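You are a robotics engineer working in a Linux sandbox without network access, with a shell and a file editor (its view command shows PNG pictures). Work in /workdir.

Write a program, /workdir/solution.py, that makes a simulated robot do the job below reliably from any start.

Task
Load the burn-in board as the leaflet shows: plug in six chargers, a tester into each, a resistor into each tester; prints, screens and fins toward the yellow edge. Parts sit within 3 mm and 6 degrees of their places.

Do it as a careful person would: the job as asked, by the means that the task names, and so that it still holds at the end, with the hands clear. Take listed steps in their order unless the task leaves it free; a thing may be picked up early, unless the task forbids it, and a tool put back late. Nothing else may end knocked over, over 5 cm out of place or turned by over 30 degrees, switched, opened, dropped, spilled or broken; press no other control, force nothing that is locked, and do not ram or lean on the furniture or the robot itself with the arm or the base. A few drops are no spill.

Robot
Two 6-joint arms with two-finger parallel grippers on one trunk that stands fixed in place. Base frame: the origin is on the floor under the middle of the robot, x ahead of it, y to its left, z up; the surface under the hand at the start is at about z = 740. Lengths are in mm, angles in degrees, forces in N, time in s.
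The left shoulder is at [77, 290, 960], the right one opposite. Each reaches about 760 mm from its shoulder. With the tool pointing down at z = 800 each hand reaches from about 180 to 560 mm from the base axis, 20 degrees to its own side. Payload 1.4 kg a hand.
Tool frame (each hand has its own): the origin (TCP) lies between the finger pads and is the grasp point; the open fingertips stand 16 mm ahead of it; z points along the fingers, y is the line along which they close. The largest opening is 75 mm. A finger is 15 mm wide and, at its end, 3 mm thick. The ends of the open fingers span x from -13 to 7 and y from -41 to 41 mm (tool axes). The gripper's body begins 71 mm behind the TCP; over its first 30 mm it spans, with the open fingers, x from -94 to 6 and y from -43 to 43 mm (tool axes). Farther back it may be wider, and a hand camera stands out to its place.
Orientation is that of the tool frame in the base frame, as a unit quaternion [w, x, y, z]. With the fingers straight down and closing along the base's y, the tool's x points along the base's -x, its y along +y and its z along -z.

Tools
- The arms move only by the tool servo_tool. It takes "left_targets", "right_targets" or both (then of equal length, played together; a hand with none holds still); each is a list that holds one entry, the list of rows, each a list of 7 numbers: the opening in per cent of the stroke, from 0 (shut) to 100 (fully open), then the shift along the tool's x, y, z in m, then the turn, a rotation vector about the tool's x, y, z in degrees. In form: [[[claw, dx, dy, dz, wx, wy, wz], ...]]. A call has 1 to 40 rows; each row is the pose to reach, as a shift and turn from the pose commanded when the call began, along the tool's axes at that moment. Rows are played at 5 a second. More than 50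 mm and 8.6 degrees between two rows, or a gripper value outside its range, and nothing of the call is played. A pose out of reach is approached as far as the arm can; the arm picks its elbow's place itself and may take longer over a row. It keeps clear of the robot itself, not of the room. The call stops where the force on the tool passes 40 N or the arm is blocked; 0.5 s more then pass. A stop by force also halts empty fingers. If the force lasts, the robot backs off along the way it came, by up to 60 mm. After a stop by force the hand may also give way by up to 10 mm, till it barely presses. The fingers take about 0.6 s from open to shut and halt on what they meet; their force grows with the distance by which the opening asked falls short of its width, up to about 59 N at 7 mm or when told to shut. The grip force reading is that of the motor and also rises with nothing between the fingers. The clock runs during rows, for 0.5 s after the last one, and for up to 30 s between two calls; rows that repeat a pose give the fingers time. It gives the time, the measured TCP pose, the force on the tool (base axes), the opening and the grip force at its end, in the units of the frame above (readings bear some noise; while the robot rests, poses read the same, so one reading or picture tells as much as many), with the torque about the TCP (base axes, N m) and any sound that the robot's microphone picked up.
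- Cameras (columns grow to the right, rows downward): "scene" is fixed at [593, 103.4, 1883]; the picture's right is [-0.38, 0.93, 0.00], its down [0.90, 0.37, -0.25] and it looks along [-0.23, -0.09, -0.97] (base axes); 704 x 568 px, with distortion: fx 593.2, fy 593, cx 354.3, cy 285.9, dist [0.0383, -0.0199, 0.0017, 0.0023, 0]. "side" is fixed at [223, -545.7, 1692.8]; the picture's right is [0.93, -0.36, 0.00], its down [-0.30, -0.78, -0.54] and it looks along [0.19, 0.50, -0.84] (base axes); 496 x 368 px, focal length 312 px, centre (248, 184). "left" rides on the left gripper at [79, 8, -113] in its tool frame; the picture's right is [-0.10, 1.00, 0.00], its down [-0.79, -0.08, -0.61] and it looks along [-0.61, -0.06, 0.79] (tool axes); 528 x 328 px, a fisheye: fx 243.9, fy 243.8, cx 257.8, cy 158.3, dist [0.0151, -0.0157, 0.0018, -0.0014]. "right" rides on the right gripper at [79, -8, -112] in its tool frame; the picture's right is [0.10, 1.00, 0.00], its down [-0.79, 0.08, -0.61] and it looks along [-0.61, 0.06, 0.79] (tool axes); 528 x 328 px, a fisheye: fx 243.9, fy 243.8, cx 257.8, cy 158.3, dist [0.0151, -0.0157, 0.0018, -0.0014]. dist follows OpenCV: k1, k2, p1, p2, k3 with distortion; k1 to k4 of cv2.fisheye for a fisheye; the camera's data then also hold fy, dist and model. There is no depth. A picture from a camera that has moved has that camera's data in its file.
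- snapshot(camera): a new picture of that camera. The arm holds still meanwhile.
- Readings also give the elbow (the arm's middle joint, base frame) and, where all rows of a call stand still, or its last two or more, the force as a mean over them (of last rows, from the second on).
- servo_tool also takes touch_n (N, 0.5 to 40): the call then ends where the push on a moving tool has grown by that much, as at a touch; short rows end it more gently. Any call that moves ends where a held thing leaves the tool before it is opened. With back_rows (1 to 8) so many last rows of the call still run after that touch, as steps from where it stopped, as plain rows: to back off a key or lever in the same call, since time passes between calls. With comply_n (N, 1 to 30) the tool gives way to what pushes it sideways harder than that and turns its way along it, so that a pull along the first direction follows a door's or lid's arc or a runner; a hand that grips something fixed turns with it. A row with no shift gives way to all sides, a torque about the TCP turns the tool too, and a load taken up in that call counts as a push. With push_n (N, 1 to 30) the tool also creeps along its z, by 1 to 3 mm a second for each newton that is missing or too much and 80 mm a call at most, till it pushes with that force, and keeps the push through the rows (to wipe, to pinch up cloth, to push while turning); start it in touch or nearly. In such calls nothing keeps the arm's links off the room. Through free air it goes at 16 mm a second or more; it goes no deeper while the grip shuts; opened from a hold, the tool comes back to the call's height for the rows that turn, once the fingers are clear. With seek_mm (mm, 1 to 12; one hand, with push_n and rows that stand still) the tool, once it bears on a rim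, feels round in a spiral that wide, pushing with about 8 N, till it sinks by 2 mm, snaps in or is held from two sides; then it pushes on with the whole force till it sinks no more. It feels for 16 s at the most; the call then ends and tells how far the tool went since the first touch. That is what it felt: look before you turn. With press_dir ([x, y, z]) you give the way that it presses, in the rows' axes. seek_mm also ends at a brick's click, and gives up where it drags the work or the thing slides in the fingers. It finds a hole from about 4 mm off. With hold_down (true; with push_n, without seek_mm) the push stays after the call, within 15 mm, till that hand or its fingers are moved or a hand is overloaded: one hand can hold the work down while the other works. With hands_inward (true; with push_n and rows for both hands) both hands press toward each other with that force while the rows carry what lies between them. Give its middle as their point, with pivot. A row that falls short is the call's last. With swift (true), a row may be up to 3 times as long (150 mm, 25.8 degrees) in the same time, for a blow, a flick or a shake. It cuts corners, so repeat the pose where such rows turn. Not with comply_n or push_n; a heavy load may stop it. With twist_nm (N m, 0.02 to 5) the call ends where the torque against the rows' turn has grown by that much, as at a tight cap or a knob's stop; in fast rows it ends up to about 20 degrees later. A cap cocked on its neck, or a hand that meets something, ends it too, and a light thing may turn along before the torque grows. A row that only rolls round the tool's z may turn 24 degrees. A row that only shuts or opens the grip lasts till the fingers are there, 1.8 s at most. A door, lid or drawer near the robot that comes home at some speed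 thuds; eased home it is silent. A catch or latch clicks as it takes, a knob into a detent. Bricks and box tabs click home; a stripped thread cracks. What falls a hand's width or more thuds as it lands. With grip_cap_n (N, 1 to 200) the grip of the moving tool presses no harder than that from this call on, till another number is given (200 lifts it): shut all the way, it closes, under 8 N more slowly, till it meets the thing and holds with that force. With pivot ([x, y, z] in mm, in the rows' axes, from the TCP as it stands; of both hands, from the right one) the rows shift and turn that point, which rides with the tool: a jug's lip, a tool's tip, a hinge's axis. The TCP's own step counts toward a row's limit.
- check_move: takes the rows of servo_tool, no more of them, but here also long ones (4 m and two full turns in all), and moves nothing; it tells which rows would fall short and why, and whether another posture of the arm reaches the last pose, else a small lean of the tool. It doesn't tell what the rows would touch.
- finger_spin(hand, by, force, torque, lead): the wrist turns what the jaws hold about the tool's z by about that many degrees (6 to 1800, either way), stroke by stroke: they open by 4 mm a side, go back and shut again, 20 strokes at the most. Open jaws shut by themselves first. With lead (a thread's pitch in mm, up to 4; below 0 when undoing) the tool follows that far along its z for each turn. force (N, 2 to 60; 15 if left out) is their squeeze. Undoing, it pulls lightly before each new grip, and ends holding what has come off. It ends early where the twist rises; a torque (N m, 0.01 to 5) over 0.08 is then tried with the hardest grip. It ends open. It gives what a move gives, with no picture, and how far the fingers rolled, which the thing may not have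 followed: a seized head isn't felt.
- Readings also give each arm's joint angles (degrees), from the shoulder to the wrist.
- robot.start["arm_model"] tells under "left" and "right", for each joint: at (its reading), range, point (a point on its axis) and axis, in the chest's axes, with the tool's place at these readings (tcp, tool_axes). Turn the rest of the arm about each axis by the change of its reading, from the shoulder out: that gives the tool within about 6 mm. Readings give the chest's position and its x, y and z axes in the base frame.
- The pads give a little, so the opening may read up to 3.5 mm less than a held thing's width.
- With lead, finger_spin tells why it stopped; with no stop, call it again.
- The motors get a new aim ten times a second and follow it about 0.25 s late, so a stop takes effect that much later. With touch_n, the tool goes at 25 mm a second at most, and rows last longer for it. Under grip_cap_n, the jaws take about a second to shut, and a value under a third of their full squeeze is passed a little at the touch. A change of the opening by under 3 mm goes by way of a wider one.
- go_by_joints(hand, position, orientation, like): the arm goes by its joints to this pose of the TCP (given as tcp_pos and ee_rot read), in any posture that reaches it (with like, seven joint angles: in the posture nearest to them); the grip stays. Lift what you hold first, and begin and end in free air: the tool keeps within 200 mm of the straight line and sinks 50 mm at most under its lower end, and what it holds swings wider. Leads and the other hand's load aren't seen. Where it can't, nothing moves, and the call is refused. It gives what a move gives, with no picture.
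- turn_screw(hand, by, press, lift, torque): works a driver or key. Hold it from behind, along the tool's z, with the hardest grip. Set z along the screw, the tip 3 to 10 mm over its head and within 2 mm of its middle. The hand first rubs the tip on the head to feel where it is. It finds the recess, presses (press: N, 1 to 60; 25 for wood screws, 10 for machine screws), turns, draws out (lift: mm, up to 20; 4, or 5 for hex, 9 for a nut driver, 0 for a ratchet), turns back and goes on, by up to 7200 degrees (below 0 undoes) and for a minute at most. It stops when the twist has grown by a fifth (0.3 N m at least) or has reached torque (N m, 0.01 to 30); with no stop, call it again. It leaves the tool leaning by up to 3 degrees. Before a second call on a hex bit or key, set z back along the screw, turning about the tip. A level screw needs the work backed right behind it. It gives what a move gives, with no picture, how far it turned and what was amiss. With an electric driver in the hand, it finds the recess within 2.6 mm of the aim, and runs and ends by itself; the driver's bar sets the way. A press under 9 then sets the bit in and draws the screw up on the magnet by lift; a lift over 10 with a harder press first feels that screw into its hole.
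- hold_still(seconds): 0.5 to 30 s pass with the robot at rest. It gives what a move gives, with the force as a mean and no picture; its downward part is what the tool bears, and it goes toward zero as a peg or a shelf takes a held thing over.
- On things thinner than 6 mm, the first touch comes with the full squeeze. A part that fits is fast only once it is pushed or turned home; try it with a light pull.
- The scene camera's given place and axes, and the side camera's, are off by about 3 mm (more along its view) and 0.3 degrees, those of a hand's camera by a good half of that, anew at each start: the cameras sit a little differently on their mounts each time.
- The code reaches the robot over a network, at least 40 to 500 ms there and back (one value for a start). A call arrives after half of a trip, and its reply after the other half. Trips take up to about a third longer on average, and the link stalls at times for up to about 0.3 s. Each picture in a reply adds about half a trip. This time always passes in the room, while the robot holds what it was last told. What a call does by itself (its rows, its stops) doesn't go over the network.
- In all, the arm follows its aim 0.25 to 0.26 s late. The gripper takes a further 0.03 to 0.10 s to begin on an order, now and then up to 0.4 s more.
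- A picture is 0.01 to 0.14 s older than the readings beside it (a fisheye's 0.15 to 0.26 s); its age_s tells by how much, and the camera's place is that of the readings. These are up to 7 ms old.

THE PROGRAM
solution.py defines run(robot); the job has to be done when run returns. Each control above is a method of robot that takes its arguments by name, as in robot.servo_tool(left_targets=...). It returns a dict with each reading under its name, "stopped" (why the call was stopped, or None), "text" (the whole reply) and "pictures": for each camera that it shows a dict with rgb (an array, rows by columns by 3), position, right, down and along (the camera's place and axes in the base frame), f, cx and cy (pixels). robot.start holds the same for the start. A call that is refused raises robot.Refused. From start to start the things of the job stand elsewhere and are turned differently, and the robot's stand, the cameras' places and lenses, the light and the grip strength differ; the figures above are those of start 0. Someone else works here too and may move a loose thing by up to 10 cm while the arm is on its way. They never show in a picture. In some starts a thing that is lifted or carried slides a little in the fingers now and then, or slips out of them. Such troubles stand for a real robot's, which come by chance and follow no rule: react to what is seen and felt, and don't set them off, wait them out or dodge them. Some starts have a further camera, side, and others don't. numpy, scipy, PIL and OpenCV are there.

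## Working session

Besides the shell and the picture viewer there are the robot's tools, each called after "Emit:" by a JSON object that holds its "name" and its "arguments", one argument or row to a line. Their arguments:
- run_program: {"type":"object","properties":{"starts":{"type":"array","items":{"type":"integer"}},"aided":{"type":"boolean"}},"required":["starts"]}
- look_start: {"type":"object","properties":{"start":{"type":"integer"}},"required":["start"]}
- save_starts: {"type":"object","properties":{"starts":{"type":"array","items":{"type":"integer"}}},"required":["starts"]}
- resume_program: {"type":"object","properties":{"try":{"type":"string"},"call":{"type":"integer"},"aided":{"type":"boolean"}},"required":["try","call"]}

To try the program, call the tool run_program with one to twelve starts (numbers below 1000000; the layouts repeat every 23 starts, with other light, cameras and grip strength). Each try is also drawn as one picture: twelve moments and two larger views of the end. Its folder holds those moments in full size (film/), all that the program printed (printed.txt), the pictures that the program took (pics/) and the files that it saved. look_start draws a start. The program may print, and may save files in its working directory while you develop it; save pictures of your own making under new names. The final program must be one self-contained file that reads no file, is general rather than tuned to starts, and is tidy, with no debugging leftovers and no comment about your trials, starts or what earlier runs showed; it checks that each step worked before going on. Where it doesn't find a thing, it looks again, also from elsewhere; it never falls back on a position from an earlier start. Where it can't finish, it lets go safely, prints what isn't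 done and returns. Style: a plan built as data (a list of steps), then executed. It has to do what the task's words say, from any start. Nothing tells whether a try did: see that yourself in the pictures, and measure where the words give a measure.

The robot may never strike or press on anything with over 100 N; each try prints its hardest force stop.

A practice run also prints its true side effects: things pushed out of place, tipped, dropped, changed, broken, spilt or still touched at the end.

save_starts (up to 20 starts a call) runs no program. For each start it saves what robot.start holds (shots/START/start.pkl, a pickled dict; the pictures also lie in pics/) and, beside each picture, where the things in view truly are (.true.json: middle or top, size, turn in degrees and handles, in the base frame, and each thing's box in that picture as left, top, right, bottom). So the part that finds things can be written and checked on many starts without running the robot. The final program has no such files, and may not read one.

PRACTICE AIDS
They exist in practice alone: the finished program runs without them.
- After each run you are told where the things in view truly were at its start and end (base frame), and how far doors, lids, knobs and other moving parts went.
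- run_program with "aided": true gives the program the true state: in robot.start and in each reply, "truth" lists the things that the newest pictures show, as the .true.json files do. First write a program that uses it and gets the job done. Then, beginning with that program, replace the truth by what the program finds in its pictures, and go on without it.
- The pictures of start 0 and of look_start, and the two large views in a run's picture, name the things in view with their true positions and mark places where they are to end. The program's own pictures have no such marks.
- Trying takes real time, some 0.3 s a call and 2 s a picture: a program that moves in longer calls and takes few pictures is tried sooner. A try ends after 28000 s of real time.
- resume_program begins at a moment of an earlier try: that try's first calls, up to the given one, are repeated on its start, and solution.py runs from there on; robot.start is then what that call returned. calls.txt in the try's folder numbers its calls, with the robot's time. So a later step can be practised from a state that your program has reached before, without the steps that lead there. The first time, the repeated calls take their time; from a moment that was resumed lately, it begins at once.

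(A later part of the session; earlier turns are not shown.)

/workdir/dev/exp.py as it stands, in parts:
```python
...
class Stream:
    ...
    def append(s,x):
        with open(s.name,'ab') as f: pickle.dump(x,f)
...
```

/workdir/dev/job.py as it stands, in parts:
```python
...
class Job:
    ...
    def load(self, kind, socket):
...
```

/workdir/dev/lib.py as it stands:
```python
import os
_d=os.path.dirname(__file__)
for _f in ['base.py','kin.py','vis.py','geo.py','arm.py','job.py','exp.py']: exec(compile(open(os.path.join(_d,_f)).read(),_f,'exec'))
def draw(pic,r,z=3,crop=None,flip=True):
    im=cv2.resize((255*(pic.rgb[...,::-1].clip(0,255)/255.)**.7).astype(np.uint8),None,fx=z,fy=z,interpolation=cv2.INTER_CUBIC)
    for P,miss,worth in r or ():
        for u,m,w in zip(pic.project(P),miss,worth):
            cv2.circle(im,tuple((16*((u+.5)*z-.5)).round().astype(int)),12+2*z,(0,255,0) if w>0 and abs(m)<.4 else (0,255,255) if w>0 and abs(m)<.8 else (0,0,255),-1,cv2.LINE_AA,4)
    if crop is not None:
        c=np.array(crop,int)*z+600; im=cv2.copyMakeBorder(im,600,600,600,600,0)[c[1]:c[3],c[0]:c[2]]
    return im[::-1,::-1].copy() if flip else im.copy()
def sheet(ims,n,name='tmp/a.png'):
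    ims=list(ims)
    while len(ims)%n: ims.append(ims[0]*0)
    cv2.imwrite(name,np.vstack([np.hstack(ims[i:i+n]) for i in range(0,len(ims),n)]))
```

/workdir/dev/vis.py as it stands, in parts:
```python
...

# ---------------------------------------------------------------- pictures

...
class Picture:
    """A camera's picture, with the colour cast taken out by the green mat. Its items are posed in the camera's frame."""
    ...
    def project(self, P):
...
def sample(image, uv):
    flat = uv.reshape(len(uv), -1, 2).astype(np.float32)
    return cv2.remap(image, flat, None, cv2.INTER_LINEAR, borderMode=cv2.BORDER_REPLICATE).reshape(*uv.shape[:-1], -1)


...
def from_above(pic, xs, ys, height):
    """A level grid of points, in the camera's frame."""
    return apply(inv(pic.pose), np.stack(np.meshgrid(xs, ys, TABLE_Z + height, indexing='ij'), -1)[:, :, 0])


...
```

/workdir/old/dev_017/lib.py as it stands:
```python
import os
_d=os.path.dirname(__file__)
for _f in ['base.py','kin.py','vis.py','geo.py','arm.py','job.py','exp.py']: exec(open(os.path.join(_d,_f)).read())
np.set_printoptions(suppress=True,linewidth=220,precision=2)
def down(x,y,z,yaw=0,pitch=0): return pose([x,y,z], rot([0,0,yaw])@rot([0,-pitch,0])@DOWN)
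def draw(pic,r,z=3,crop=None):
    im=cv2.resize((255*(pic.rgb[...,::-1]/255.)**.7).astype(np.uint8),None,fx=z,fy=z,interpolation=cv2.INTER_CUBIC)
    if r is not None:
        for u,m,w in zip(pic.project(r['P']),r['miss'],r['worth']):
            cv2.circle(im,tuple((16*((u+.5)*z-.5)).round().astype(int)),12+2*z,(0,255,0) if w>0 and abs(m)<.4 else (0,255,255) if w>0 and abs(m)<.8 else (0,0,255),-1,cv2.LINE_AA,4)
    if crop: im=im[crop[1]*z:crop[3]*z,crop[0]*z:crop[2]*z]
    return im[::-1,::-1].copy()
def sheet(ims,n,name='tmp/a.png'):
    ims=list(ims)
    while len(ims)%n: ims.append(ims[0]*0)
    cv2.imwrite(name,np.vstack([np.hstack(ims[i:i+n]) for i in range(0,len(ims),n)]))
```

View /workdir/tmp/a.png

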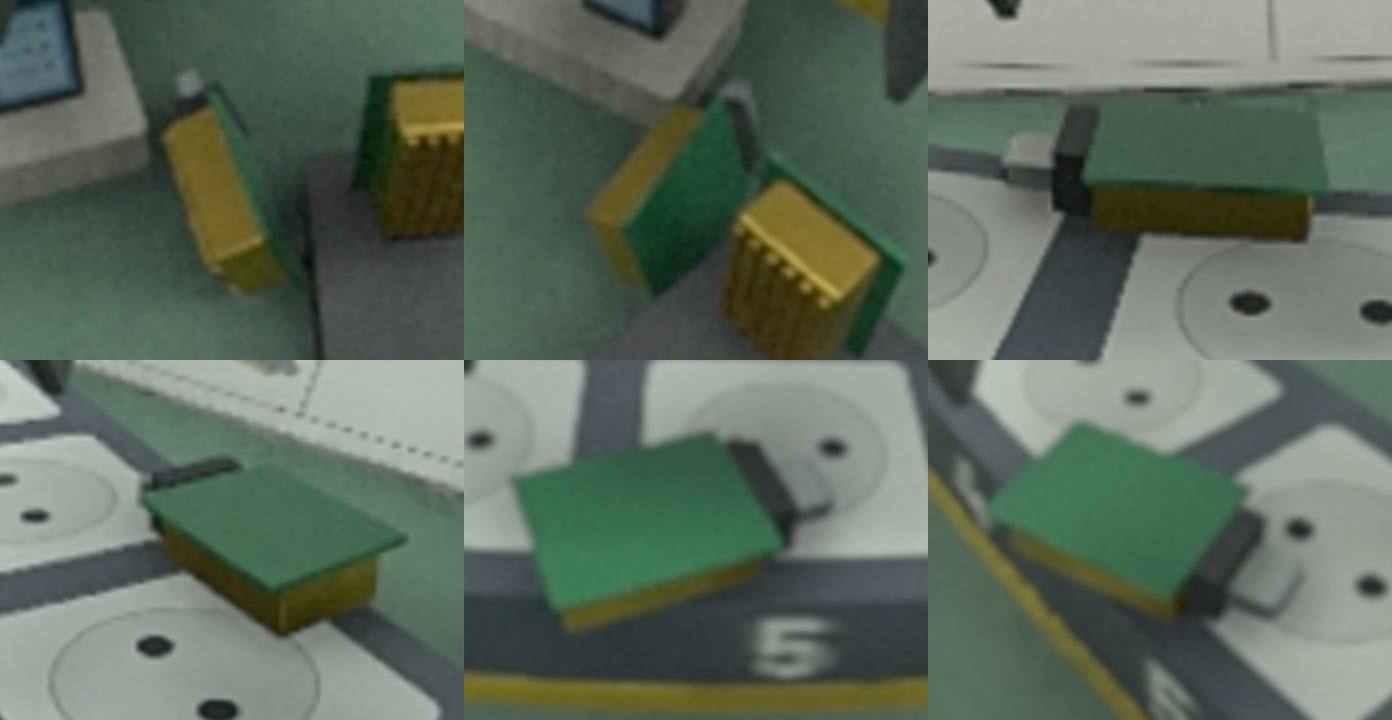

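```bash
cd /workdir && cat > dev/w5.py <<'E'
from lib import *
ims=[]
for k in [0,2,3,4,5,8,11,12,13,17,20,22]:
    pic=Picture(pickle.load(open(f'shots/{k}/start.pkl','rb'))['pictures']['scene'])
    xs,ys=np.arange(1000,100,-4.),np.arange(740,-740,-4.)
    im=sample(pic.rgb,pic.project(from_above(pic,xs,ys,0)))[...,::-1].clip(0,255); im=(255*(im/255)**.7).astype(np.uint8).copy()
    for x in (200,700): cv2.line(im,(0,(1000-x)//4),(370,(1000-x)//4),(0,0,255))
    for y in (-300,300): cv2.line(im,((740-y)//4,0),((740-y)//4,225),(255,0,0))
    cv2.putText(im,str(k),(3,14),0,.5,(255,255,255)); ims.append(im)
sheet(ims,4)
E
python3 dev/w5.py
```

```text
(no output)
```

View /workdir/tmp/a.png

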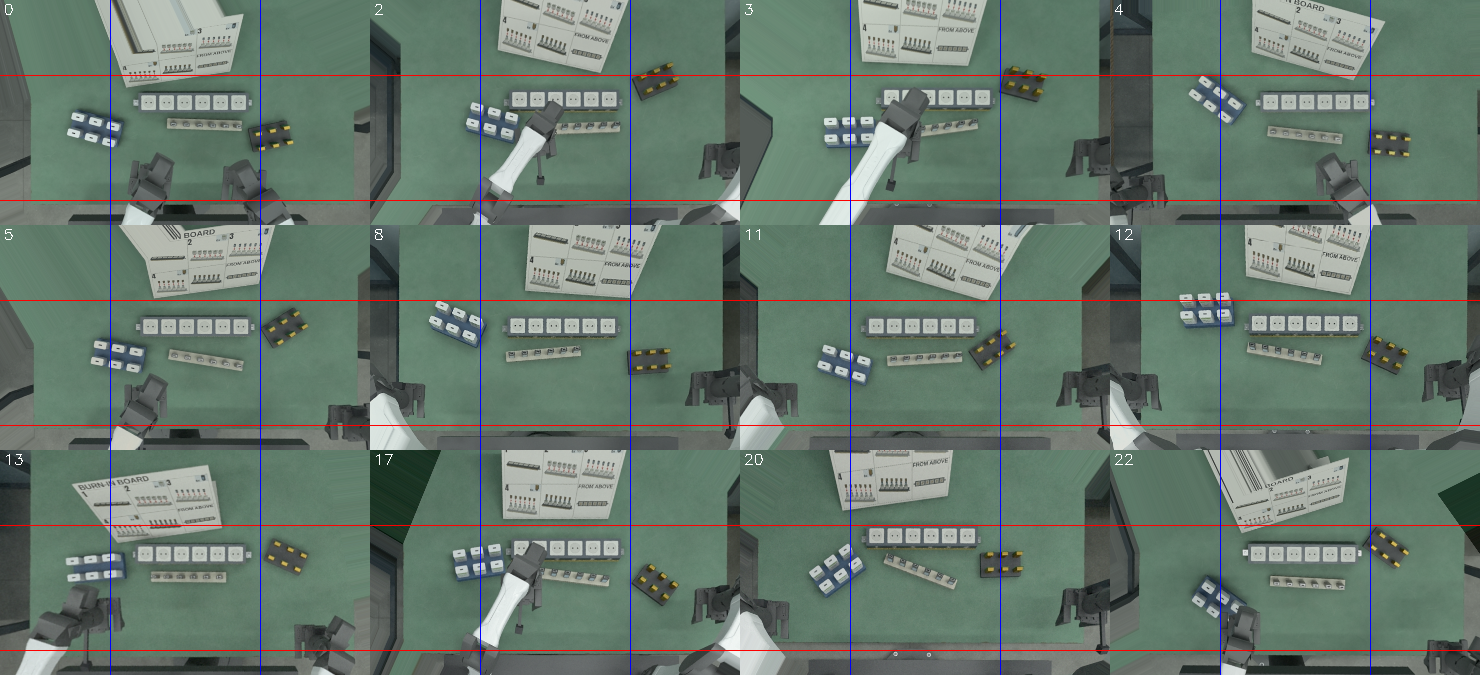

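```bash
cd /workdir; wc dev/base.py dev/kin.py dev/vis.py dev/geo.py dev/arm.py dev/job.py dev/exp.py; cat dev/base.py dev/kin.py; cat dev/mk.sh
```

```text
   67   308  2055 dev/base.py
   38   279  1865 dev/kin.py
  419  2967 22521 dev/vis.py
   99   839  5631 dev/geo.py
  483  2825 23063 dev/arm.py
  386  2029 17072 dev/job.py
   91   344  5682 dev/exp.py
 1583  9591 77889 total
"""Load the burn-in board: six chargers, a tester into each charger, a resistor into each tester.

The scene camera finds the board and the three trays (the stations). The arms' readings are too coarse for plugs, so
at every stage the hand's camera fits a model of the station, and of the part in the fingers, to its picture.
Poses are 4 x 4 matrices; lengths are in mm, angles in degrees and forces in N. In the frame of a part or a station,
z is up and the front (print, screen, fins, yellow edge) faces -x; a part's origin is where its plug leaves its body.
"""
from contextlib import suppress
from dataclasses import dataclass, replace
from functools import cache
from itertools import product

import cv2
import numpy as np
from numpy.linalg import inv, norm
from scipy.spatial import ConvexHull
from scipy.spatial.transform import Rotation


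# ---------------------------------------------------------------- poses

X, Y, Z = np.eye(3)
DOWN = np.diag([-1.0, 1.0, -1.0])


def rot(v):
    return Rotation.from_rotvec(np.radians(v)).as_matrix()


def pose(p=(0, 0, 0), R=np.eye(3)):
    T = np.eye(4)
    T[:3, :3], T[:3, 3] = R, p
    return T


def up(height):
    return pose(height * Z)


def twist(v):
    """The pose for six numbers: a shift and a rotation vector."""
    return pose(v[:3], rot(v[3:]))


def untwist(T):
    return np.r_[T[:3, 3], np.degrees(Rotation.from_matrix(T[:3, :3]).as_rotvec())]


def adjoint(T):
    """Carries a small twist from the frame T to the frame in which T is given."""
    R = T[:3, :3]
    return np.block([[R, np.radians(np.cross(np.eye(3), T[:3, 3]) @ R)], [np.zeros((3, 3)), R]])


def apply(T, P):
    return np.asarray(P, float) @ T[:3, :3].T + T[:3, 3]


def unit(v):
    return v / np.maximum(norm(v, axis=-1, keepdims=True), 1e-9)


def between(A, B, step, turn):
    """Poses along the straight way from A to B, the last being B."""
    v = untwist(inv(A) @ B)
    n = int(max(1, np.ceil(norm(v[:3]) / step), np.ceil(norm(v[3:]) / turn)))
    return [A @ twist(v * k / n) for k in range(1, n + 1)]


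# ---------------------------------------------------------------- the arms' geometry

SIDE = {'left': 1.0, 'right': -1.0}
JOINT_AXES = np.array([Z, Y, Y, Y, Z, X])
JOINT_POINTS = np.array([[0, 0, 0], [20, 0, 0], [20, 0, 264], [265, 0, 324], [339, 0, 324], [339, 0, 324]], float)
JOINT_MIN, JOINT_MAX = np.array([-140, -85, -72, -87, -87, -117.0]), np.array([140, 115, 84, 87, 87, 117.0])
TOOL_AT_ZERO = pose([505.3, 0, 280], rot(90 * Y))


def shoulder(hand):
    return np.array([60, 300 * SIDE[hand], 960])


def forward(hand, q):
    """The tool's pose at these joint angles, and how it shifts and turns with each joint (per radian)."""
    T, axes, points = pose(shoulder(hand)), [], []
    for axis, point, angle in zip(JOINT_AXES, JOINT_POINTS, q):
        axes.append(T[:3, :3] @ axis)
        points.append(apply(T, point))
        R = rot(axis * angle)
        T = T @ pose(point - R @ point, R)
    T = T @ TOOL_AT_ZERO
    return T, np.hstack([np.cross(axes, T[:3, 3] - points), axes]).T


def inverse(hand, T):
    """The joint angles for a pose of the tool; out of reach, the arm is stretched toward it."""
    wrist = apply(T @ inv(TOOL_AT_ZERO), JOINT_POINTS[5]) - shoulder(hand)
    base = np.arctan2(wrist[1], wrist[0])
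    pitch, yaw, roll = Rotation.from_matrix(rot(-np.degrees(base) * Z) @ T[:3, :3] @ TOOL_AT_ZERO[:3, :3].T).as_euler('YZX')
    out, rise = norm(wrist[:2]) - 20 - 74 * np.cos(pitch), wrist[2] + 74 * np.sin(pitch)
    upper, fore = 264, np.hypot(245, 60)
    span = np.clip(np.hypot(out, rise), upper - fore + 1, upper + fore - 0.01)
    lift = np.arctan2(out, rise) - np.arccos((upper ** 2 + span ** 2 - fore ** 2) / (2 * upper * span))
    elbow = np.pi - np.arccos((upper ** 2 + fore ** 2 - span ** 2) / (2 * upper * fore)) - np.arctan2(245, 60)
    return np.degrees([base, lift, elbow, pitch - lift - elbow, yaw, roll])
cd /workdir; cat dev/base.py dev/kin.py dev/vis.py dev/geo.py dev/arm.py dev/job.py dev/exp.py dev/$1.py > solution.py; python3 dev/chk.py solution.py
```

```bash
cd /workdir; cat dev/vis.py
```

```text
# ---------------------------------------------------------------- shapes

TABLE_Z, TABLE_RGB = 740.0, np.array([62.0, 90.0, 72.0])
EDGE = np.dtype([('point', float, 3), ('tangent', float, 3), ('faces', float, (2, 3)), ('smooth', bool),
                 ('weight', float), ('channels', float, 3),
                 ('item', int), ('sides', float, (2, 3)), ('step', float, 3), ('vote', float)])


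def edge(point, tangent, face, other_face, smooth=False, weight=1.0, channels=(1, 1, 1)):
    """A point on the edge between two faces; a smooth edge shows only where it bounds the shape."""
    return point, unit(tangent), (face, other_face), smooth, weight, channels, 0, 0, 0, 0


class Bounded:
    def __init__(self, corners):
        self.corners = np.asarray(corners, float)
        self.half = np.ptp(self.corners, axis=0) / 2
        self.centre = self.corners.min(0) + self.half
        self.radius = norm(self.corners - self.centre, axis=1).max()

    def passed_by(self, origin, rays):
        """Which rays come near enough to hit."""
        to = self.centre - origin
        gap = to @ to - self.radius ** 2
        return np.flatnonzero(rays @ to > (np.sqrt(gap) if gap > 0 else -np.inf))


class Solid(Bounded):
    """A convex piece with the edges that are looked for. It may have another colour when it lies in the light."""

    def __init__(self, corners, rgb, edges=(), lit=None):
        super().__init__(corners)
        self.planes = np.unique(ConvexHull(self.corners).equations.round(6), axis=0)
        self.rgb, self.lit, self.edges = rgb, lit or rgb, edges


class Shape(Bounded):
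    """A rigid thing made of solids. A shape with its pose is called an item."""

    def __init__(self, *solids):
        super().__init__(np.vstack([solid.corners for solid in solids]))
        self.solids, self.edges = solids, np.array([e for solid in solids for e in solid.edges], EDGE)


def prism(x, y, z0, z1, sx, sy, rgb, r=0.0, step=2.0, lit=None, **marks):
    """An upright prism over a rectangle with corners of radius r; a thin one is a print."""
    arc = np.linspace(0, 90, 4) if r else np.zeros(1)
    ring = np.array([[x + a * (sx / 2 - r) + r * np.cos(t), y + b * (sy / 2 - r) + r * np.sin(t), 0]
                     for k, (a, b) in enumerate([(1, 1), (-1, 1), (-1, -1), (1, -1)]) for t in np.radians(90 * k + arc)])
    side = np.roll(ring, -1, 0) - ring
    out, edges = unit(np.cross(side, Z)), []
    for i, p in enumerate(ring):
        lines = [(p + z1 * Z, side[i], Z, False)]
        if z1 - z0 > 0.5:
            lines += [(p + z0 * Z, side[i], -Z, False), (p + z0 * Z, (z1 - z0) * Z, out[i - 1], r > 0)]
        for start, way, face, smooth in lines:
            if norm(way) > 0.9 and (sx > 0.5 or start[0] < x):
                n = max(1, int(norm(way) / step + 0.45))
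                edges += [edge(start + way * (k + 0.5) / n, way, out[i], face, smooth, **marks) for k in range(n)]
    return Solid(np.vstack([ring + z0 * Z, ring + z1 * Z]), rgb, edges, lit)


def moved(T, items):
    return [(shape, T @ local) for shape, local in items]


# ---------------------------------------------------------------- pictures

GAMMA = 1.7


class Picture:
    """A camera's picture, with the colour cast taken out by the green mat. Its items are posed in the camera's frame."""

    def __init__(self, data):
        u, _, vt = np.linalg.svd(np.array([data['right'], data['down'], data['along']], float).T)
        self.pose = pose(data['position'], u @ vt)
        self.lens = np.array([[data['f'], 0, data['cx']], [0, data.get('fy', data['f']), data['cy']], [0, 0, 1]], float)
        self.distortion, self.fisheye = np.array(data.get('dist', np.zeros(5)), float), data.get('model') == 'fisheye'
        rgb = np.asarray(data['rgb'], np.float32)
        mat = rgb[(rgb[..., 1] > 1.22 * rgb[..., 0]) & (rgb[..., 1] > 1.07 * rgb[..., 2]) & (rgb[..., 1] > 55)]
        self.rgb = np.ascontiguousarray(rgb * (TABLE_RGB / np.median(mat, 0) if len(mat) > 2000 else 1), np.float32)
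        self.linear, self.size = (self.rgb / 255) ** GAMMA, rgb.shape[1::-1]
        TRACE('picture', self, data)

    def project(self, P):
        k, xy = self.distortion, P[..., :2]
        if self.fisheye:
            t = np.arctan2(norm(xy, axis=-1, keepdims=True), P[..., 2:])
            xy = unit(xy) * t * np.polyval([*k[3::-1], 1], t * t)
        else:
            xy = xy / P[..., 2:]
            r2, p = (xy ** 2).sum(-1, keepdims=True), k[[3, 2]]
            xy = xy * (np.polyval([k[4], k[1], k[0], 1], r2) + 2 * xy @ p[:, None]) + r2 * p
        return xy @ self.lens[:2, :2] + self.lens[:2, 2]

    def rays(self, uv):
        undistort = (cv2.fisheye if self.fisheye else cv2).undistortPoints
        xy = undistort(np.asarray(uv, float).reshape(-1, 1, 2), self.lens, self.distortion).reshape(-1, 2)
        return unit(np.c_[xy, np.ones(len(xy))])

    def shows(self, P):
        uv = self.project(P)
        return (uv > 3).all(-1) & (uv + 4 < self.size).all(-1) & (unit(P)[..., 2] > 0.54)

    def normals(self, P, tangents):
        """For points on lines: their pixels, the lines' normals there, and the pixels for a mm along the lines."""
        uv = self.project(P)
        along = (self.project(P + 0.1 * tangents) - uv) * 10
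        return uv, unit(along)[:, ::-1] * [1, -1], norm(along, axis=1)

    def gradient(self, P, normals):
        """Pixels that points move along their normals for each mm in the camera's axes."""
        uv = self.project(P)
        return np.stack([((self.project(P + 0.01 * axis) - uv) * normals).sum(1) * 100 for axis in (X, Y, Z)], 1)

    def lies(self, T):
        return abs(self.pose[2] @ T[:, 2]) < 0.75

    def cast(self, items, rays):
        """Follow rays from the camera among items: the depth, the colour and the item that each one meets."""
        depth, rgb, who = np.full(len(rays), np.inf), np.tile(TABLE_RGB, (len(rays), 1)), np.full(len(rays), -1)
        for k, (shape, T) in enumerate(items):
            origin, local, sky = -T[:3, 3] @ T[:3, :3], rays @ T[:3, :3], self.pose[2, :3] @ T[:3, :3]
            some = shape.passed_by(origin, local)
            local = local[some]
            for solid in shape.solids if len(some) else ():
                few = solid.passed_by(origin, local)
                if len(few):
                    faces, ids = solid.planes[:, :3], some[few]
                    slope = local[few] @ faces.T + 1e-12
                    t = -(faces @ origin + solid.planes[:, 3]) / slope
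                    entry = np.where(slope < 0, t, -np.inf)
                    near = entry.max(1)
                    hit = (near > 0) & (near < np.where(slope > 0, t, np.inf).min(1)) & (near < depth[ids])
                    light = 0.72 + 0.28 * faces[entry[hit].argmax(1)] @ sky
                    depth[ids[hit]], who[ids[hit]] = near[hit], k
                    rgb[ids[hit]] = np.outer(light, solid.lit if self.lies(T) else solid.rgb)
        return depth, rgb, who


def sample(image, uv):
    flat = uv.reshape(len(uv), -1, 2).astype(np.float32)
    return cv2.remap(image, flat, None, cv2.INTER_LINEAR, borderMode=cv2.BORDER_REPLICATE).reshape(*uv.shape[:-1], -1)


def hues(rgb):
    """Brightness and two colour differences, all as logarithms."""
    r, g, b = np.moveaxis(np.log(np.asarray(rgb, np.float32) + 25), -1, 0)
    return np.stack([(r + g + b) / 3, 2.5 * (r - g), r + g - 2 * b], -1)


def mismatch(seen, want):
    """How far hues are from the expected ones, from 0 to 1; a vivid colour is given more room, since gloss pales it."""
    vivid = (want[..., 1:] ** 2).sum(-1, keepdims=True)
    return np.minimum(((seen - want) ** 2 / (1 + vivid * [4, 1.5, 1.5])).sum(-1) / 0.35, 1)


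# ---------------------------------------------------------------- fitting shapes to pictures

@dataclass
class Fit:
    x: np.ndarray       # the parameters found
    cov: np.ndarray
    good: np.ndarray    # for each item: the edge points that were met
    count: np.ndarray   # and those that should show

    @property
    def share(self):
        return self.good.sum() / max(self.count.sum(), 20)

    @property
    def worth(self):
        return 2 * self.good.sum() - self.count.sum()


def edge_points(edges, poses):
    """Where edges lie, and how they run, given the pose of each item."""
    T = np.asarray(poses)[edges['item']]
    point, tangent = [np.einsum('nij,nj->ni', T[:, :3, :3], edges[field]) for field in ('point', 'tangent')]
    return point + T[:, :3, 3], tangent


def visible_edges(pic, items, wanted):
    """The edges of the wanted items that should show, with the colours on their sides. Earlier items only hide."""
    found = []
    for k in wanted:
        shape, T = items[k]
        a, b = np.einsum('nfc,nc->fn', shape.edges['faces'], -T[:3, 3] @ T[:3, :3] - shape.edges['point']) > 0
        edges = shape.edges[np.where(shape.edges['smooth'], a != b, a | b) & pic.shows(apply(T, shape.edges['point']))]
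        edges['item'] = k
        found.append(edges)
    edges = np.concatenate(found)
    if not len(edges):
        return edges
    P, tangents = edge_points(edges, [T for _, T in items])
    uv, normals, scale = pic.normals(P, tangents)
    probes = uv[:, None] + normals[:, None] * np.array([-1.6, -0.25, 0.25, 1.6])[:, None]
    depth, rgb, who = pic.cast(items, pic.rays(probes))
    depth, rgb, who = depth.reshape(-1, 4), rgb.reshape(-1, 4, 3), who.reshape(-1, 4)
    distance, own = norm(P, axis=1)[:, None], who == edges['item'][:, None]
    seen = (own & (abs(depth - distance) < 0.015 * distance))[:, 1:3].any(1)
    seen &= (own | (depth > distance - 12)).all(1) & ~np.isin(who, range(wanted[0])).any(1)
    contrast = norm(rgb[:, 2] - rgb[:, 1], axis=1)
    cluttered = norm(rgb[:, [0, 3]] - rgb[:, [1, 2]], axis=2).max(1) > 0.3 * contrast
    telling = (who[:, 1:3] >= 0).all(1) & (norm(hues(rgb[:, 2]) - hues(rgb[:, 1]), axis=1) > 0.45)
    edges['weight'] *= np.where(cluttered, 0.3, 1) * np.minimum(scale, 1) ** 0.5
    edges['sides'], edges['vote'] = rgb[:, 1:3], np.where(telling, 1, 0.25)
    step, grey = (rgb[:, 2] - rgb[:, 1]) * edges['channels'], unit(rgb[:, 2] + rgb[:, 1])
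    shadowed = np.array([pic.lies(T) for _, T in items])[edges['item']]    # there, brightness tells less than hue
    edges['step'] = unit(step - grey * (0.8 * shadowed * (step * grey).sum(1))[:, None])
    return edges[seen & (contrast > 30)]


def match_edges(pic, edges, uv, normals, reach):
    """Look along each normal for the step between the expected colours: its offset and its strength."""
    t = np.arange(-reach - 2, reach + 2.01, 0.5)
    line, along = uv[:, None] + normals[:, None] * t[:, None], (normals[:, ::-1] * [0.7, -0.7])[:, None]
    profile = sum(sample(pic.linear, line + k * along) for k in (-1, 0, 1)) / 3
    shown, step = 255 * profile ** (1 / GAMMA), edges['step']
    value = np.einsum('ntc,nc->nt', profile, step)
    rise = value[:, 5:-1] + value[:, 4:-2] - value[:, 2:-4] - value[:, 1:-5] + 0.5 * (value[:, 6:] - value[:, :-6])
    left, mid, right = rise[:, :-2], rise[:, 1:-1], rise[:, 2:]
    height = np.einsum('ntc,nc->nt', shown[:, 7:-1] - shown[:, 1:-7], step)
    seen, want = hues(shown), hues(edges['sides'])
    off = (((seen[:, :-8] - want[:, :1]) ** 2 + (seen[:, 8:] - want[:, 1:]) ** 2) * [0.7, 1, 1]).sum(2)
    worth = np.clip(height / 45, 0, None) ** 0.5 * np.exp(-off / 1.2) * (mid >= left) * (mid > right) * (height > 7)
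    best = (worth * np.exp(-0.5 * (t[4:-4] / reach) ** 2)).argmax(1)
    i = np.arange(len(uv)), best
    shift = 0.25 * (left[i] - right[i]) / np.minimum(left[i] - 2 * mid[i] + right[i], -1e-9)
    return t[4:-4][best] + np.clip(shift, -0.5, 0.5), np.minimum(height[i] / 45, 1) * (worth[i] > 0.08)


def fit_edges(pic, items, wanted, place, spread, reaches, start=0):
    """Fit parameters, with a prior of the given spread or covariance about zero, so that edges meet the picture's.

    place(x) gives for each wanted item its pose and that pose's own twist per parameter.
    """
    x, prior = np.zeros(len(spread)) + start, inv(np.diag(spread) ** 2 if np.ndim(spread) == 1 else spread)
    shapes, poses, slopes = [s for s, _ in items], np.array([T for _, T in items]), np.zeros((len(items), 6, len(x)))
    poses[wanted], slopes[wanted] = zip(*place(x))
    for reach in reaches:
        edges = visible_edges(pic, list(zip(shapes, poses)), wanted)
        if len(edges) < 10:
            return Fit(x, inv(prior), *np.zeros((2, len(wanted))))
        for turn in range(6):
            P, tangents = edge_points(edges, poses)
            if turn % 3 == 0:
                uv, normals, _ = pic.normals(P, tangents)
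                offset, strength = match_edges(pic, edges, uv, normals, reach)
            miss = offset + ((uv - pic.project(P)) * normals).sum(1)
            shift = np.einsum('ni,nij->nj', pic.gradient(P, normals), poses[edges['item'], :3, :3])
            J = np.einsum('ni,nij->nj', np.c_[shift, np.radians(np.cross(edges['point'], shift))], slopes[edges['item']])
            scale = reach * (0.45 if turn < 2 else 0.25)
            weighted = J.T * (edges['weight'] * strength / (0.3 + 0.7 * scale)) ** 2 / (1 + (miss / scale) ** 2)
            cov = inv(weighted @ J + prior)
            change = cov @ (weighted @ miss - prior @ x)
            x, miss = x + change, miss - J @ change
            poses[wanted], slopes[wanted] = zip(*place(x))
    votes = edges['vote'] * (edges['item'] == np.array(wanted)[:, None])
    TRACE('edges', P, miss, strength)
    return Fit(x, cov, votes @ ((strength > 0) & (abs(miss) < 0.8)), votes.sum(1))


def fit_item(pic, items, k, frame, local, spread, reaches):
    """Fit one item, posed in a frame, by a twist in that frame: the fit and the new pose."""
    fit = fit_edges(pic, items, [k], lambda x: [(frame @ twist(x) @ local, adjoint(inv(local)))], spread, reaches)
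    return fit, twist(fit.x) @ local


def breed(guesses, costs, spread, count, rng):
    """One round of a random search: the best guesses, the very best first, and new ones mixed from them."""
    elite = guesses[np.argsort(costs)[:20]]
    a, b, c = rng.integers(20, size=(3, count))
    return np.vstack([elite, elite[a // 2] + 0.5 * (elite[b] - elite[c]) + 0.02 * spread * rng.normal(size=(count, 6))])


def fit_colours(pic, items, wanted, frame, spread):
    """The twist of the wanted items, in the given frame, by which their colours best meet the picture's."""
    grid = np.stack(np.meshgrid(*[np.arange(1, n, 3) for n in pic.size]), -1)
    rays = pic.rays(grid)
    free = (pic.cast(items[:wanted[0]], rays)[2] < 0) & (rays[:, 2] > 0.52)
    free = cv2.resize(free.reshape(grid.shape[:2]).astype(np.float32), pic.size)
    free[[0, -1]] = free[:, [0, -1]] = 0
    depth, rgb, who = pic.cast([items[k] for k in wanted], rays)
    on = np.flatnonzero((who >= 0) & (rays[:, 2] > 0.52))
    if len(on) < 60:
        return np.eye(4)
    rng, colour = np.random.default_rng(0), np.unique(rgb[on].round(-1), axis=0, return_inverse=True)[1].ravel()
    chance = np.bincount(colour)[colour] ** -0.5
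    on = rng.choice(on, 350, p=chance / chance.sum())
    P, want, seen = apply(inv(frame), rays[on] * depth[on, None]), hues(rgb[on]), hues(pic.rgb)
    guesses = np.vstack([np.zeros(6), rng.normal(size=(1600, 6)) * spread])
    for blur in np.geomspace(4, 1, 8):
        uv = pic.project(apply(frame, P @ rot(-guesses[:, 3:]) + guesses[:, None, :3]))
        got = sample(np.dstack([cv2.GaussianBlur(seen, (0, 0), blur), free]), uv)
        gap, shown = got[..., :3] - want, got[..., 3]
        gap[..., 0] -= np.clip((gap[..., 0] * shown).mean(1, keepdims=True), -0.3, 0.3)
        costs = (shown * (np.minimum((gap ** 2).sum(2), 0.5) - 0.22)).mean(1) + 0.001 * ((guesses / spread) ** 2).sum(1)
        guesses = breed(guesses, costs, spread, 400, rng)
    return twist(guesses[0])


CELL = 4.0
TABLE_X, TABLE_Y = np.arange(220, 860, CELL), np.arange(-680, 680, CELL)


def from_above(pic, xs, ys, height):
    """A level grid of points, in the camera's frame."""
    return apply(inv(pic.pose), np.stack(np.meshgrid(xs, ys, TABLE_Z + height, indexing='ij'), -1)[:, :, 0])


def find_on_table(pic, items):
    """Where on the table a group of items stands, and how badly it matches there, from 0 to 1."""
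    table = from_above(pic, TABLE_X, TABLE_Y, 35)
    seen, shown = hues(sample(pic.rgb, pic.project(table))), pic.shows(table)
    n = int(items[0][0].radius / CELL) + 6
    patch, costs = CELL * np.arange(-n, n + 1), {}
    x, y, yaw = TABLE_X.mean(), 0, 0
    for turns in (range(-72, 73, 6), range(-4, 5)):
        found, rays = [], unit(from_above(pic, x + patch, y + patch, 35)).reshape(-1, 3)
        for turn in turns:
            _, rgb, who = pic.cast(moved(inv(pic.pose) @ pose([x, y, TABLE_Z], rot((yaw + turn) * Z)), items), rays)
            near = cv2.dilate((who >= 0).reshape(len(patch), -1).astype(np.uint8), np.ones((5, 5), np.uint8))
            rgb = (rgb / 8).round().reshape(*near.shape, 3) * 8
            total = weight = 0
            for colour in map(tuple, np.unique(rgb[near > 0], axis=0)):
                if colour not in costs:
                    costs[colour] = np.where(shown, mismatch(seen, hues(colour)), 0.8).astype(np.float32)
                kernel = (near * (rgb == colour).all(2)).astype(np.float32)
                total = total + cv2.filter2D(costs[colour], -1, kernel) / kernel.sum() ** 0.5
                weight += kernel.sum() ** 0.5
            i, j = np.unravel_index(total.argmin(), total.shape)
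            found.append((total[i, j] / weight, TABLE_X[i], TABLE_Y[j], yaw + turn))
        cost, x, y, yaw = min(found)
    return pose([x, y, TABLE_Z], rot(yaw * Z)), cost


def odd_spots(pic, items, near):
    """Spots on the table, about as large as a part, that the items don't account for: the plainest and nearest first."""
    table = from_above(pic, TABLE_X, TABLE_Y, 20)
    seen = hues(sample(cv2.blur(pic.rgb, (3, 3)), pic.project(table)))
    want = hues(pic.cast(items, unit(table).reshape(-1, 3))[1]).reshape(table.shape)
    odd = np.min([mismatch(seen, np.roll(want, by, (0, 1))) for by in product((-1, 0, 1), repeat=2)], 0)
    odd = (np.clip(3 * odd - 0.5, 0, 1) * pic.shows(table)).astype(np.float32)
    points = apply(pic.pose, table)
    score = (cv2.GaussianBlur(odd, (0, 0), 3) - 1.5 * cv2.GaussianBlur(odd, (0, 0), 14)).clip(0)
    score, spots = score / (1 + (norm((points - near)[..., :2], axis=2) / 150) ** 2), []
    while len(spots) < 3 and score.max() > 0.03:
        spots.append(points.reshape(-1, 3)[score.argmax()])
        TRACE('spot', spots[-1].round(), score.max().round(2))
        score[norm(points - spots[-1], axis=2) < 60] = 0
    return spots


class PoseSearch:
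    """Finds the pose in which a loose shape best explains what some pictures show around a spot, beyond their items."""

    TURNS = Rotation.create_group('O').as_matrix()    # those that take a box's faces to each other
    STAGES = [(5, 20, 12), (3, 60, 6)]                # the size and number of random steps, and the poses kept after them

    def __init__(self, views, shape, middle, spot):
        self.views, self.shape, self.middle, self.spot = views, shape, middle, spot
        self.rng, self.windows, self.evidence = np.random.default_rng(0), [], 0
        self.points = spot + np.array(list(product(range(-27, 28, 3), range(-27, 28, 3), range(-14, 60, 3))))
        for pic, items in views:
            centre = apply(inv(pic.pose), spot + 15 * Z)
            step = 2.2 * pic.lens[0, 0] / norm(centre)
            corner = pic.project(centre) - 36 * step
            uv = corner + step * np.stack(np.meshgrid(range(73), range(73)), -1)
            rays, seen = pic.rays(uv), hues(sample(cv2.blur(pic.rgb, (3, 3)), uv)).reshape(-1, 3)
            depth, rgb, _ = pic.cast(items, rays)
            odd = mismatch(seen, hues(rgb)) * pic.shows(rays)
            self.windows.append((pic, rays, seen, np.where(pic.shows(rays), depth + 4, 0), odd))
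            blurred = cv2.GaussianBlur(odd.reshape(73, 73).astype(np.float32), (0, 0), shape.radius / 7)
            self.evidence += np.log(0.05 + sample(blurred, (pic.project(apply(inv(pic.pose), self.points)) - corner) / step))

    def gain(self, T):
        """The area, in square mm per picture, that is better explained with the shape at this pose."""
        total = 0
        for pic, rays, seen, behind, odd in self.windows:
            depth, rgb, _ = pic.cast([(self.shape, inv(pic.pose) @ T)], rays)
            shown = depth < behind
            total += (odd[shown] - mismatch(seen[shown], hues(rgb[shown]))).sum() * 2.2 ** 2 / len(self.windows)
        return total - 3 * max(TABLE_Z - 2 - apply(T, self.shape.corners)[:, 2].min(), 0) ** 2

    def about_middle(self, T, change):
        return T @ pose(self.middle) @ change @ pose(-self.middle)

    def climb(self, T, size, tries):
        best = self.gain(T)
        for step in np.geomspace(size, size / 3, tries):
            other = self.about_middle(T, twist(self.rng.normal(size=6) * np.repeat([step, 3 * step], 3)))
            best, T = max((best, T), (self.gain(other), other), key=lambda found: found[0])
        return T

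    def sharpen(self, T):
        """Fit the edges in one picture after the other; also tell the share of them that was met."""
        frame, cov, shares = T @ pose(self.middle), np.diag(np.repeat([4, 10], 3)) ** 2, []
        local = pose(-self.middle)
        for pic, items in self.views * 2:
            fit, local = fit_item(pic, [items[0], (self.shape, T), *items[1:]], 1, inv(pic.pose) @ frame, local, cov, (4, 2))
            cov = fit.cov + np.diag(np.repeat([1, 1.5], 3)) ** 2
            shares.append(fit.share)
        return frame @ local, np.mean(shares[len(self.views):])

    def run(self):
        """The best pose, its gain, and the share of its edges that show."""
        centre = self.points[self.evidence.argmax()]
        poses = [pose(centre, rot(yaw * Z) @ R) @ pose(-self.middle) for yaw in (0, 30, 60) for R in self.TURNS]
        for stages in (self.STAGES, self.STAGES, [(1, 0, 8)]):
            for size, tries, kept in stages:
                poses = sorted((self.climb(T, size, tries) for T in poses), key=self.gain)[-kept:]
            found = [(T, self.gain(T), share) for T, share in map(self.sharpen, poses)]
            best = max(found, key=lambda found: found[1] * (1 + found[2]))
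            poses = [self.about_middle(best[0], pose(R=R)) for R in self.TURNS]
        return best
```

```bash
cd /workdir; cat dev/geo.py
```

```text
# ---------------------------------------------------------------- the things

MAT = 'mat'
SLOTS = {'board': [(0, 175 - 70 * k) for k in range(6)],
         'chargers': [(x, y) for x in (-31, 31) for y in (68, 0, -68)],
         'testers': [(0, 125 - 50 * k) for k in range(6)],
         'resistors': [(x, y) for x in (-29, 29) for y in (55, 0, -55)]}
PINS, METAL = (-9.5, 9.5), dict(weight=0.7, lit=(130, 130, 127))
SHAPES = {
    'board': Shape(
        prism(0, 0, 0, 37.1, 75.4, 429.5, (44, 51, 58), step=8, weight=0.7),
        prism(-37.75, 0, -0.1, 10, 0.1, 429.5, (100, 85, 14), step=6),                                  # yellow edge
        *[prism(x, y, 37.1, 37.15, 55.9, 55.9, (150, 153, 147), r=3, step=4) for x, y in SLOTS['board']],
        *[prism(x, y + pin, 37.1, 37.2, 6.2, 6.2, (25, 25, 25), r=3.09) for x, y in SLOTS['board'] for pin in PINS]),
    'chargers': Shape(
        prism(0, 0, 0, 24.3, 103.2, 195.8, (32, 54, 84), step=4),
        *[prism(x, y, 24.3, 24.35, 6.3, 25.8, (12, 24, 40)) for x, y in SLOTS['chargers']]),
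    'testers': Shape(
        prism(0, 0, 0, 13.7, 39.8, 295.9, (135, 136, 118), step=4),
        *[prism(x, y, 13.7, 13.75, 5.9, 13.6, (52, 52, 42), step=1.5) for x, y in SLOTS['testers']]),
    'resistors': Shape(
        prism(0, 0, 0, 14.7, 94.9, 155.7, (36, 37, 38), step=4)),
    'charger': Shape(
        prism(0, 0, 0, 51.4, 26.1, 45.9, (170, 175, 176), r=4.7),
        prism(-13.1, 0, 37.7, 45.8, 0.1, 36, (125, 160, 50), step=1.5),                                 # print
        prism(0, 0, 51.4, 51.45, 5.1, 12.6, (60, 60, 60)),                                              # port
        *[prism(0, pin, -18.5, 0, 3.8, 3.8, (45, 50, 50), r=1.89, **METAL) for pin in PINS]),
    'tester': Shape(
        prism(0, 0, 0, 44.1, 12.8, 23.2, (36, 39, 42)),
        prism(-6.45, 0, 4.8, 32.7, 0.1, 18, (50, 100, 140), step=1.5, channels=(-5, 0, 1)),             # screen
        prism(-6.5, 0, 6.4, 31, 0.1, 15.2, (125, 165, 185), step=1.5, channels=(1, 0, -0.15)),
        prism(0, 0, 44.1, 44.15, 8.1, 15.1, (110, 115, 115), step=1.5),                                 # port
        prism(0, 0, 44.1, 44.2, 4.1, 12.2, (8, 8, 8), step=1.5),
        prism(0, 0, -8.1, 0, 4.5, 12.1, (85, 105, 90), **METAL)),                                       # plug
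    'resistor': Shape(
        prism(-2.1, 0, 7.6, 41.4, 11.6, 21.4, (95, 80, 24), step=1.5, lit=(120, 95, 28)),               # fins
        prism(4.3, 0, 6.1, 43.7, 1.6, 29.9, (10, 34, 18), step=1.5, lit=(30, 80, 45)),                  # circuit board
        prism(0, 0, 0, 7.6, 10.8, 17.8, (18, 19, 20), step=1.5, lit=(34, 35, 37)),
        prism(0, 0, -9, 0, 4.5, 12.1, (85, 105, 90), **METAL)),                                         # plug
}


@dataclass
class Kind:
    tray: str         # the station in which it comes
    shelf: str        # the station in which one hand leaves it for the other
    levels: dict      # the height of its seat over the table in each station
    size: tuple       # of its body
    plug: float       # the length of its plug
    hold: tuple       # where it is grasped
    room: float       # how much wider the fingers open for it
    forces: tuple     # with which it is pressed, one after the other, till it snaps in


KINDS = {
    'charger': Kind('chargers', 'board', {'board': 37.4, 'chargers': 24.9},
                    (26.1, 46, 51.4), 19.5, (-3, 0, 37), 13, (16, 25, 28, 31, 33)),
    'tester': Kind('testers', 'testers', {'board': 89.0, 'testers': 13.7},
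                   (12.8, 23, 44.1), 9.5, (-3, 0, 27), 18, (14, 21, 25, 28)),
    'resistor': Kind('resistors', 'testers', {'board': 134.1, 'testers': 14.2, 'resistors': 14.9},
                     (13.3, 30, 43.7), 9.5, (1.5, 0, 27), 16, (14, 21, 25, 28)),
}


def gripper(width):
    """The fingers and the rail that they ride on, in the tool's frame."""
    grey = (42, 43, 43)
    tip = [(4, 0, 17), (-4, 0, 16.3), (-8.6, 0, 11), (-24.5, 0, -11), (8, 0, -11), (6, 2.7, 15), (6, 8.2, -11)]
    root = [(-24.5, 0, -11), (8, 0, -11), (6, 8.2, -11), (6, 29, -58), (-62, 0, -68), (12, 0, -68), (-62, 20, -68)]
    solids = [Solid(list(product((-60, 10), (-45, 45), (-60, -90))), grey)]
    for side, (corners, lines) in product((-1, 1), [(tip, [(1, 0), (2, 3), (5, 6)]), (root, [])]):
        c = (np.array(corners, float) + width / 2 * Y) * [1, side, 1]
        edges = [edge(c[a] + t * (c[b] - c[a]), c[b] - c[a], X, X)
                 for a, b in lines for t in np.linspace(0.1, 0.9, int(norm(c[b] - c[a]) / 1.5))]
        solids.append(Solid(c, grey, edges))
    return Shape(*solids)


@cache
def outline(opening):
    """Points on the fingers, the gripper's body and the camera, in the tool's frame."""
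    w = opening / 2
    lines = [((2, w + 3, 15), (6, w + 8, -11)), ((6, w + 8, -11), (8, w + 29, -58)), ((2, w, 15), (-62, w, -68)),
             ((8, w + 29, -58), (-60, w + 22, -68)), ((8, w + 29, -68), (10, 0, -68)),
             ((8, 45, -70), (8, 45, -100)), ((-94, 45, -71), (8, 45, -71)), ((-94, 45, -71), (-94, 0, -71)),
             ((8, 0, -125), (90, 0, -125)), ((89, 20, -105), (89, 0, -105)), ((89, 20, -105), (105, 20, -126))]
    points = np.vstack([np.linspace(a, b, 8) for a, b in lines])
    return np.vstack([points, points * [1, -1, 1]])


def clearance(points, items):
    """The least distance of the points from the boxes around the items."""
    gap = np.inf
    for shape, T in items:
        outside = abs((points - T[:3, 3]) @ T[:3, :3] - shape.centre) - shape.half
        gap = min(gap, (norm(outside.clip(0), axis=1) + outside.max(1).clip(None, 0)).min())
    return gap
```

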